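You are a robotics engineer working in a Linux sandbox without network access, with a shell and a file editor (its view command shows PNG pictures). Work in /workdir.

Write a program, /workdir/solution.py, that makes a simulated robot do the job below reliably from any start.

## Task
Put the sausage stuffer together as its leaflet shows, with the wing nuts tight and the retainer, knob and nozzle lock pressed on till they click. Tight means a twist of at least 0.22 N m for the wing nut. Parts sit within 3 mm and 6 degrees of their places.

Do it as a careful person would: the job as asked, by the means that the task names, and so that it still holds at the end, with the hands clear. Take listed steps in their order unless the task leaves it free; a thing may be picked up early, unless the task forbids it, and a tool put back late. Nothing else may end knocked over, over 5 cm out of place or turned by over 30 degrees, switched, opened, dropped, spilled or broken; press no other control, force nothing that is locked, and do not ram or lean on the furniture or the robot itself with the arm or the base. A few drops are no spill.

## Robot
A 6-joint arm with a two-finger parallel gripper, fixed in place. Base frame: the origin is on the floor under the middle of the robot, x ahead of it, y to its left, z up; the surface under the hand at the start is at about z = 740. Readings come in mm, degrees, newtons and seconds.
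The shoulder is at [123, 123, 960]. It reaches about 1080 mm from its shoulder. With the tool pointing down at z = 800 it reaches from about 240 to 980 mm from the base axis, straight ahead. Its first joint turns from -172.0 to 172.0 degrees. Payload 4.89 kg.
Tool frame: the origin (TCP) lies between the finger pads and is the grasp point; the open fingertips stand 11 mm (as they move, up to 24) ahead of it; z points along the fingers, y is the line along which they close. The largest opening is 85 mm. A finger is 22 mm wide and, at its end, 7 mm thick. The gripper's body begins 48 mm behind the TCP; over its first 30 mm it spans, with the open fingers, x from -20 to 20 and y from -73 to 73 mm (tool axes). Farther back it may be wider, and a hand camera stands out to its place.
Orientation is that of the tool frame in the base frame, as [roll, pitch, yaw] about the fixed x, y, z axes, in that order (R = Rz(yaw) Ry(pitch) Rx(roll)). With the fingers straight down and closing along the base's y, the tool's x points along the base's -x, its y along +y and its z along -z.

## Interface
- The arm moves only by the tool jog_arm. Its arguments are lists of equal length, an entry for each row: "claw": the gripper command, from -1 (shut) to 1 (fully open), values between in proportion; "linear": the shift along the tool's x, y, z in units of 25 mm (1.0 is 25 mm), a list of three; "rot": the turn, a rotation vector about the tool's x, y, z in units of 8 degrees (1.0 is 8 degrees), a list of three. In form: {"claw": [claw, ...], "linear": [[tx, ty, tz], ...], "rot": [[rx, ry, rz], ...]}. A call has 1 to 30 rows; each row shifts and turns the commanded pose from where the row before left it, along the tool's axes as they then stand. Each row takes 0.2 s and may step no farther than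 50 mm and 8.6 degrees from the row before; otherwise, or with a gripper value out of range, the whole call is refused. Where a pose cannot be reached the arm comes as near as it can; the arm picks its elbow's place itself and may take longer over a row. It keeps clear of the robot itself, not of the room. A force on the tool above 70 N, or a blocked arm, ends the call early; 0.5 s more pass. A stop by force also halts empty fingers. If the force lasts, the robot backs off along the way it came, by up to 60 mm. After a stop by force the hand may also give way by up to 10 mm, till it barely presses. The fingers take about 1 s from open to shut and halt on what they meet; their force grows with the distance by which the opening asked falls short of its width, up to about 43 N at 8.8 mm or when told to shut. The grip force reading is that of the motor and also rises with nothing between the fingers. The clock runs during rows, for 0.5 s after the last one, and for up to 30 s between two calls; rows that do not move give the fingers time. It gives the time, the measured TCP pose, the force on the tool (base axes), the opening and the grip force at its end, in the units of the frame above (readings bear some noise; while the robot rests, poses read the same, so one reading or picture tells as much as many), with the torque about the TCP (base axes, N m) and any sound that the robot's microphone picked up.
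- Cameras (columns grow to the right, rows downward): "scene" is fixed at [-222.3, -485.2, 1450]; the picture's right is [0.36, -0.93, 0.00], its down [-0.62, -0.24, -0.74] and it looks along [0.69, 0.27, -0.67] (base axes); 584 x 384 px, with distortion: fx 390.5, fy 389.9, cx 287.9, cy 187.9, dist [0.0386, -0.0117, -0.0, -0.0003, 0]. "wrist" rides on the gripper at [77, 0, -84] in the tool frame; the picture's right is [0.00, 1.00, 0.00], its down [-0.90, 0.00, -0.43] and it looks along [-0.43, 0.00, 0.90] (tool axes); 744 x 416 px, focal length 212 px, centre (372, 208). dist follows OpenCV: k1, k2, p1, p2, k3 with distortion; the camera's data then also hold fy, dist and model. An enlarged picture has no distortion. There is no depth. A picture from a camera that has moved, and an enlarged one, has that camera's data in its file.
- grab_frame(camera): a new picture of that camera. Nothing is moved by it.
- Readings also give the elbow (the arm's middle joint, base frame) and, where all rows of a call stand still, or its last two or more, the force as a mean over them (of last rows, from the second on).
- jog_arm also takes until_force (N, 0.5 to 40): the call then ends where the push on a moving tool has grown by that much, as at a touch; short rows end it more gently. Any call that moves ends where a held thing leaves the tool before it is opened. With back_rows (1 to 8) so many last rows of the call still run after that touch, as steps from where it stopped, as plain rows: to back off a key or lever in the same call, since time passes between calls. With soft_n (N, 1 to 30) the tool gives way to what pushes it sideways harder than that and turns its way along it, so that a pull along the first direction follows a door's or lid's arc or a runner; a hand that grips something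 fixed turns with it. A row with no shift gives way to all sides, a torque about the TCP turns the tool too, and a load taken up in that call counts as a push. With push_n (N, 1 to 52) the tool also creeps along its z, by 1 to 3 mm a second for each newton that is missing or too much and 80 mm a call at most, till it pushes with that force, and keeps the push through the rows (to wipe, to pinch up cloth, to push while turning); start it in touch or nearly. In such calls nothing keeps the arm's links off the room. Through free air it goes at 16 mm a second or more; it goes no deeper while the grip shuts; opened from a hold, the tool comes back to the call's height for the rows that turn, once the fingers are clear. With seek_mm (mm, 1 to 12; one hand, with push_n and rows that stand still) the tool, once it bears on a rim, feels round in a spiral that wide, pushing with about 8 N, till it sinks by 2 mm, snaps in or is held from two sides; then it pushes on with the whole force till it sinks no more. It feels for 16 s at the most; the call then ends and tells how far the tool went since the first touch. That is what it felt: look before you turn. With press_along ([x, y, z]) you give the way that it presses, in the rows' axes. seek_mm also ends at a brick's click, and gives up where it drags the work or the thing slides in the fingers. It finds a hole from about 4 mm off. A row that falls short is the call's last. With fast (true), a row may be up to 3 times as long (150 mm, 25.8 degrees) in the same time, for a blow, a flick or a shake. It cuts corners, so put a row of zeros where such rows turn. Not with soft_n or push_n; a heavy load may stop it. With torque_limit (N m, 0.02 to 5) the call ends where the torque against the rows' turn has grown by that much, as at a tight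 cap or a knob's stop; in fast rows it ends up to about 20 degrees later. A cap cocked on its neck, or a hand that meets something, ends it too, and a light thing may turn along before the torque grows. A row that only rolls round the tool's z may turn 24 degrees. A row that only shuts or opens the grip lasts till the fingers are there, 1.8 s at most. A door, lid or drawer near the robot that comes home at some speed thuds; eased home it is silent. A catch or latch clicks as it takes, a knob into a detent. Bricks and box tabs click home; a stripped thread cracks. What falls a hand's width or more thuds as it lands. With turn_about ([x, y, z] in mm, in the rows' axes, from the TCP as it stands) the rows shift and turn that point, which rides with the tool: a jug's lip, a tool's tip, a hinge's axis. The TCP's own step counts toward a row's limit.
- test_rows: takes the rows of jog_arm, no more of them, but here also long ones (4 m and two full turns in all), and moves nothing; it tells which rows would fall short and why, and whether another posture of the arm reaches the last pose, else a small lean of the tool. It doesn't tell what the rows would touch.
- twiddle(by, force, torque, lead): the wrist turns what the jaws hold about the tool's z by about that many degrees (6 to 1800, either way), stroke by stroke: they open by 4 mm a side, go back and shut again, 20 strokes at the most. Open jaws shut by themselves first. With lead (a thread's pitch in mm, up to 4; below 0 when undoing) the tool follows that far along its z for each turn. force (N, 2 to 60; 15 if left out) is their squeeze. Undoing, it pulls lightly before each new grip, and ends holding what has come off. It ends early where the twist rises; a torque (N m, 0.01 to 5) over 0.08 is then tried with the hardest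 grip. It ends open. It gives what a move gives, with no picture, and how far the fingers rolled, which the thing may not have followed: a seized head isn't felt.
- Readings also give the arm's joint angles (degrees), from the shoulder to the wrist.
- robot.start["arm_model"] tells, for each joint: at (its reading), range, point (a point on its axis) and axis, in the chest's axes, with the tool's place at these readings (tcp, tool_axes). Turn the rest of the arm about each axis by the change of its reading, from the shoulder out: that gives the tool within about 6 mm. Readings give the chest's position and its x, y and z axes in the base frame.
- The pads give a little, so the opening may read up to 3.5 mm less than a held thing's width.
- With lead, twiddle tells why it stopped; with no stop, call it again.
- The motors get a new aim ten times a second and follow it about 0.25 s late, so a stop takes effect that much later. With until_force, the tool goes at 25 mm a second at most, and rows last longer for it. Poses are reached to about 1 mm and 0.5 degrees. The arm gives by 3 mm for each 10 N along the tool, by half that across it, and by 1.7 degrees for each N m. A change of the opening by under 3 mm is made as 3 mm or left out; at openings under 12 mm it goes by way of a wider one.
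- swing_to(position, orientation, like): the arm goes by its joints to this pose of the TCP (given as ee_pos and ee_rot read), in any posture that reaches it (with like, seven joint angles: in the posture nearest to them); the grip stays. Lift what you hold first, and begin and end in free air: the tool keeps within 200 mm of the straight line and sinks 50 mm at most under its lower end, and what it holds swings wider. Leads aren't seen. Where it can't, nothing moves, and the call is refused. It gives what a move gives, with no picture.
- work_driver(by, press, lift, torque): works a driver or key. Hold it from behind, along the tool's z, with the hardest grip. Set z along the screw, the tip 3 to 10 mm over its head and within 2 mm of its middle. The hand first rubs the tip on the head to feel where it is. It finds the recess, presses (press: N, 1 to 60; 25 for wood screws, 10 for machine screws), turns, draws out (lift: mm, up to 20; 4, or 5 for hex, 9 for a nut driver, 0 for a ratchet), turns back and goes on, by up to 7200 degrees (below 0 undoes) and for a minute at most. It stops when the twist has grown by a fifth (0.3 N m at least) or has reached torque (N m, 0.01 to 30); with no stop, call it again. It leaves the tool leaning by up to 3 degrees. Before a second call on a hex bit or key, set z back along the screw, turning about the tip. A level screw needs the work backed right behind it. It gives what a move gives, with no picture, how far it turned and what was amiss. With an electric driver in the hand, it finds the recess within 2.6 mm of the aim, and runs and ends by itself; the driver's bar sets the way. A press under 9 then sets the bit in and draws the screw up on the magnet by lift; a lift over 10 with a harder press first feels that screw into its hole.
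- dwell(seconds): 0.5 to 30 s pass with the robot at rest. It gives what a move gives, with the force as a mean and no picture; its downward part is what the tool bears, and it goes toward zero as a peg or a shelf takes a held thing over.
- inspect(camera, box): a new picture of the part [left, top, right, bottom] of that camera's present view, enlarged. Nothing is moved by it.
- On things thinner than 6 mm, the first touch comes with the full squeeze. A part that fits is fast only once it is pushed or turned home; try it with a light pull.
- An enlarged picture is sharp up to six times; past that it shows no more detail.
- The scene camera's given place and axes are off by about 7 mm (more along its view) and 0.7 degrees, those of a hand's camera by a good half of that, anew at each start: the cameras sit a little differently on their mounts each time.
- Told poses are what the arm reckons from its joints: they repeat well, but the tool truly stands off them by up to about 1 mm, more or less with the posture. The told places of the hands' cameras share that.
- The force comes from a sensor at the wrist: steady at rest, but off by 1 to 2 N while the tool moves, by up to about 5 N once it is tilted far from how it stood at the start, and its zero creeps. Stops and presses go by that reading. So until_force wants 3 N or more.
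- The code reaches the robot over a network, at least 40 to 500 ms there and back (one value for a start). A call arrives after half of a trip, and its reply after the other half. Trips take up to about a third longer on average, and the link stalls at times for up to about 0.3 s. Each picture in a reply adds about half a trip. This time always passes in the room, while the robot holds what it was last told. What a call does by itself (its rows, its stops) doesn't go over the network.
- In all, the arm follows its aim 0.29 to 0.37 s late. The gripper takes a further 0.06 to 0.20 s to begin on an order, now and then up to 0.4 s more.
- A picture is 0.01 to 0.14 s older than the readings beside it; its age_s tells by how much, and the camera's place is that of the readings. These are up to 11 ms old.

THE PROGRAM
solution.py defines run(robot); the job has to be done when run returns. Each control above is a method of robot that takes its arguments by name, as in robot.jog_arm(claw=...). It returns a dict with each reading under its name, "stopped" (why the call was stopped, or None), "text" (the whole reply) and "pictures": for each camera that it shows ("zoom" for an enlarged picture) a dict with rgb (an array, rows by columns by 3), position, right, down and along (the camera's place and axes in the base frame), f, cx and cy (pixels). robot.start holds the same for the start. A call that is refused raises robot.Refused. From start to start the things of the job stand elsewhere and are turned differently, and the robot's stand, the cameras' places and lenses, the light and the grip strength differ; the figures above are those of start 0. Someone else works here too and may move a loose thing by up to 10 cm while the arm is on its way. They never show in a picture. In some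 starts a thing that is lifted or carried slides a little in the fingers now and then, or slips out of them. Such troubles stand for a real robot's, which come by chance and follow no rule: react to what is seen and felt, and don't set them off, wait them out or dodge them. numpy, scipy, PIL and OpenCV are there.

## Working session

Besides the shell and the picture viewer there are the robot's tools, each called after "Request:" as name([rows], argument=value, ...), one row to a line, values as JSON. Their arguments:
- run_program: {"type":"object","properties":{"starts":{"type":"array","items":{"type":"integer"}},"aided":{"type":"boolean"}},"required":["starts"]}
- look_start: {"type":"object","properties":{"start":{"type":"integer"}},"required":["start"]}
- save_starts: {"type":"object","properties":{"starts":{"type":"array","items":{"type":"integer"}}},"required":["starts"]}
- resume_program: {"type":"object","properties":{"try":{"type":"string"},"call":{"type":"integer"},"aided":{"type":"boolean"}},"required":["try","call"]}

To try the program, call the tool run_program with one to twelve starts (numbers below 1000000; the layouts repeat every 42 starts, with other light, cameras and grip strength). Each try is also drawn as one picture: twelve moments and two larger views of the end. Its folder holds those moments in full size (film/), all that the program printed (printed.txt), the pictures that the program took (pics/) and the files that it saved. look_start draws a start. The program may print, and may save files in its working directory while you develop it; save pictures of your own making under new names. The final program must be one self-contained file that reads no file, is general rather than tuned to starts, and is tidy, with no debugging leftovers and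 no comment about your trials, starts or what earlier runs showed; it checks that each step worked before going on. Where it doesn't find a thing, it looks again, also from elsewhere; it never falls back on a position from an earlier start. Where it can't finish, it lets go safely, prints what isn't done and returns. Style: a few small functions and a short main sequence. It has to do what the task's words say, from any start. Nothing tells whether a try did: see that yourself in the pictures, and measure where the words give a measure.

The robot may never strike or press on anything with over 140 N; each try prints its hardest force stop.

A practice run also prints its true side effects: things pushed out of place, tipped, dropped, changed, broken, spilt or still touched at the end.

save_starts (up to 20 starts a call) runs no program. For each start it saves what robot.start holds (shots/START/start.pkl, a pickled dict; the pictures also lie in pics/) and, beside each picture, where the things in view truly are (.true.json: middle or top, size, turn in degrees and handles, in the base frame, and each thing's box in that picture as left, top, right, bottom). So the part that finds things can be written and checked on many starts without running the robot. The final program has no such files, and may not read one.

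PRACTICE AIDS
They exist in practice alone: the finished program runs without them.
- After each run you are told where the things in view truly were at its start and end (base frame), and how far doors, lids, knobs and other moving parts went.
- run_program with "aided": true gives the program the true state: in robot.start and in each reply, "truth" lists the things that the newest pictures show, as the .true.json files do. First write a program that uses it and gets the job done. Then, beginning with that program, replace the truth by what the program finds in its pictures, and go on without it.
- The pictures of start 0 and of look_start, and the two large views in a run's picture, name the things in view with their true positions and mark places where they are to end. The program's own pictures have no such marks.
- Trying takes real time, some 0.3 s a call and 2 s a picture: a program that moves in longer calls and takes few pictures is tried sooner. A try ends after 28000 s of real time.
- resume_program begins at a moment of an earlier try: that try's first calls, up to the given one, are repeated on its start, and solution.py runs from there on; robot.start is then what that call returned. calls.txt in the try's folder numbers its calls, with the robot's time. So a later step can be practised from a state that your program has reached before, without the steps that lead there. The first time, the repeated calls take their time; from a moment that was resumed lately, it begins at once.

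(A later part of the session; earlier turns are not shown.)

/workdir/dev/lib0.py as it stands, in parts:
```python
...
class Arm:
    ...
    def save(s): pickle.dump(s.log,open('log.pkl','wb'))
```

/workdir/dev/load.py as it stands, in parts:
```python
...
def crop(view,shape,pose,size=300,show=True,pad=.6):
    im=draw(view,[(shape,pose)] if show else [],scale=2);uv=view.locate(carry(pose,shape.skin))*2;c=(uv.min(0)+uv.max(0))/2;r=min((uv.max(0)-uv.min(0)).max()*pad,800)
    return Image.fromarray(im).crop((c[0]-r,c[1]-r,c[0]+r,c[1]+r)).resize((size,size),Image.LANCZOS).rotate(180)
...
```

View /workdir/runs/039_start139/film.png

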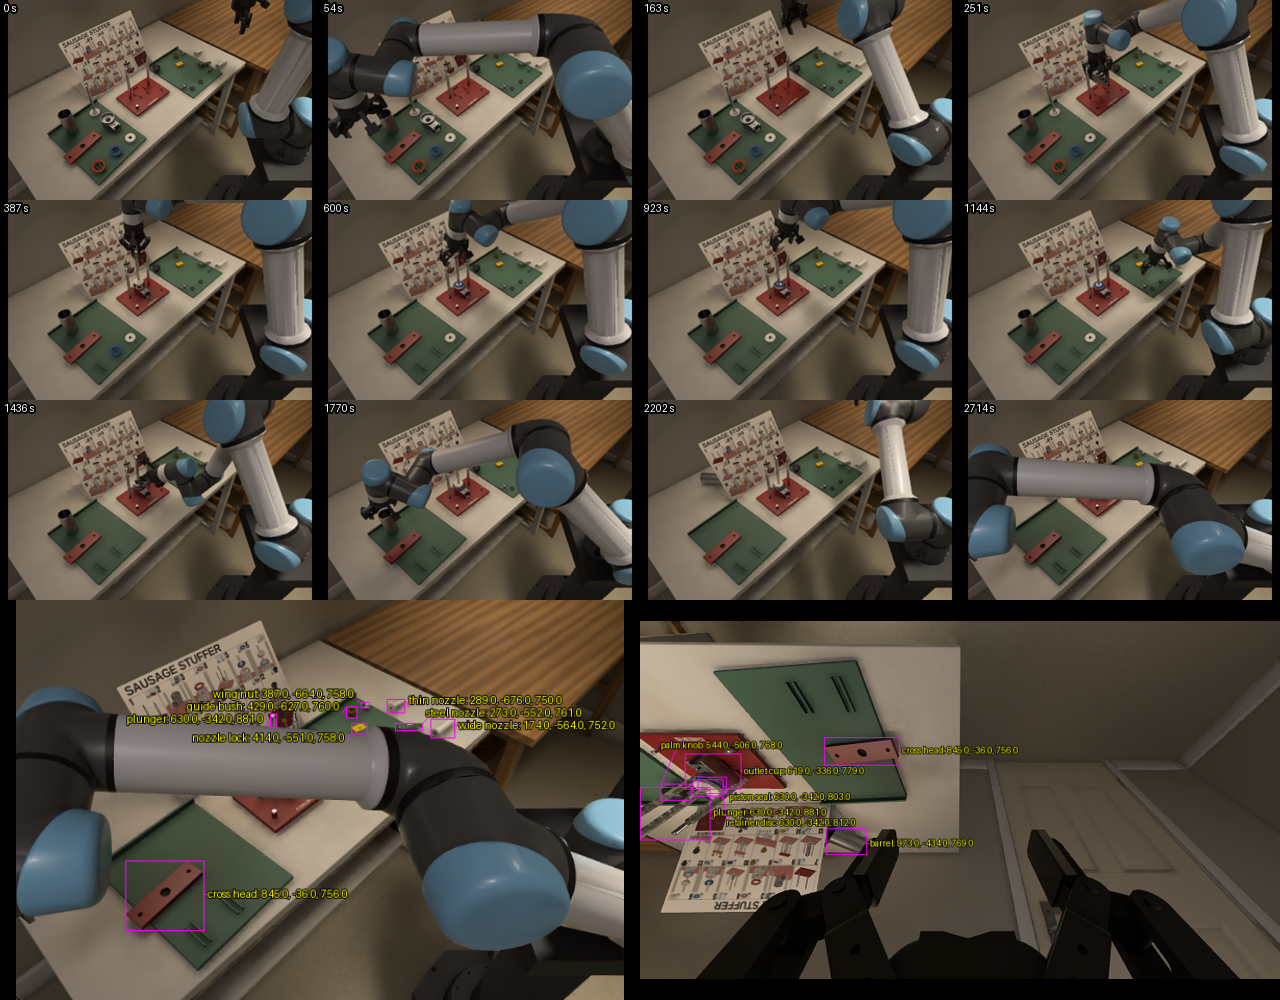

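```bash
cd /workdir; for d in runs/038_*; do cmp solution.py $d/solution.py && echo "$d identical"; done; grep -n "#dev\|LOG(\|open(\|truth\|pickle" solution.py; python3 -c "import solution; print(solution.run)"; head -20 solution.py; python3 - <<'E'
from PIL import Image,ImageDraw
ks=[41,126,127,129,134,137,142,145]
W=Image.new('RGB',(1600,1060))
for i,k in enumerate(ks):
    im=Image.open(f'/workdir/runs/038_start{k}/film.png').crop((960,400,1280,600)).resize((533,333),Image.LANCZOS)
    ImageDraw.Draw(im).text((60,3),f'start {k}',fill='yellow');W.paste(im,((i%3)*533,(i//3)*350))
W.save('/workdir/dev/ends038.png')
E
```

```text
runs/038_start126 identical
runs/038_start127 identical
runs/038_start129 identical
runs/038_start134 identical
runs/038_start137 identical
runs/038_start139 identical
runs/038_start142 identical
runs/038_start145 identical
runs/038_start40 identical
runs/038_start41 identical
<function run at 0x7fc3049163e0>
"""Assembles the sausage stuffer in the order of its leaflet.

Lengths are in mm and angles in degrees; a pose is a 4 x 4 matrix in the robot's base frame.
"""
import copy
import functools
import itertools

import cv2
import numpy as np
from scipy.spatial.distance import cdist
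from scipy.spatial.transform import Rotation

X, Y, Z = np.eye(3)
RANDOM = np.random.default_rng(0)
TABLE_TOP, MAT_TOP, PLATE_TOP = 740.0, 750.0, 755.3


class Stuck(Exception):
    """The job cannot be finished."""
```

View /workdir/dev/ends038.png

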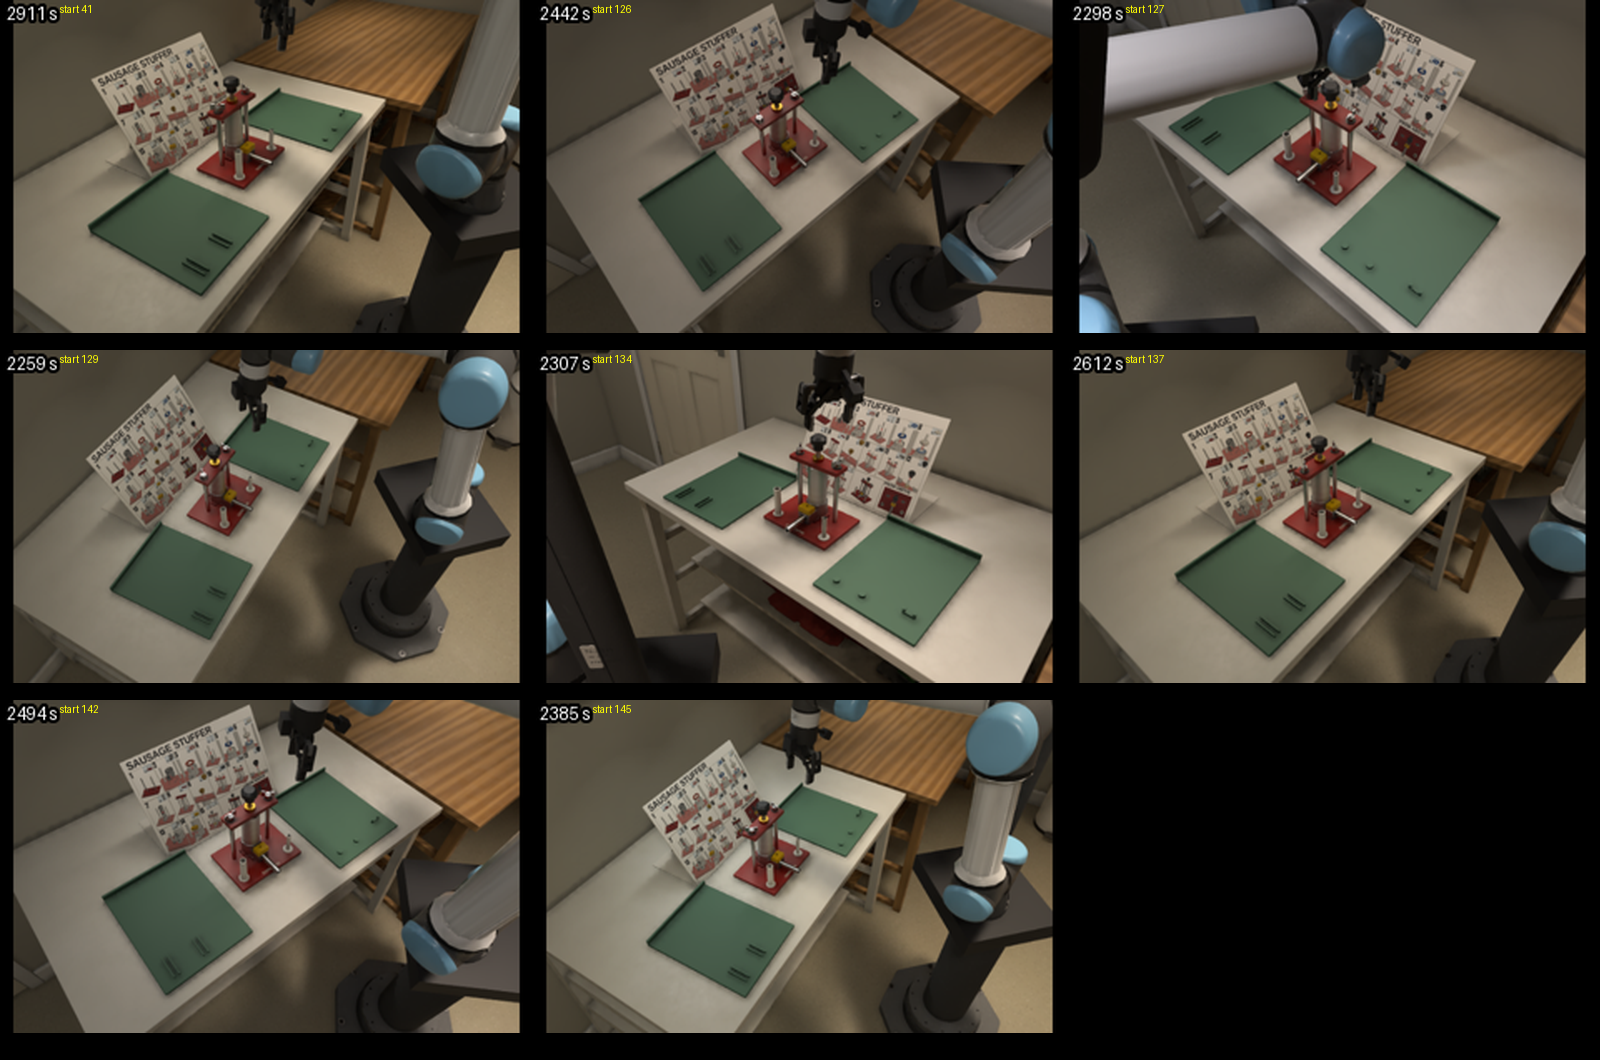

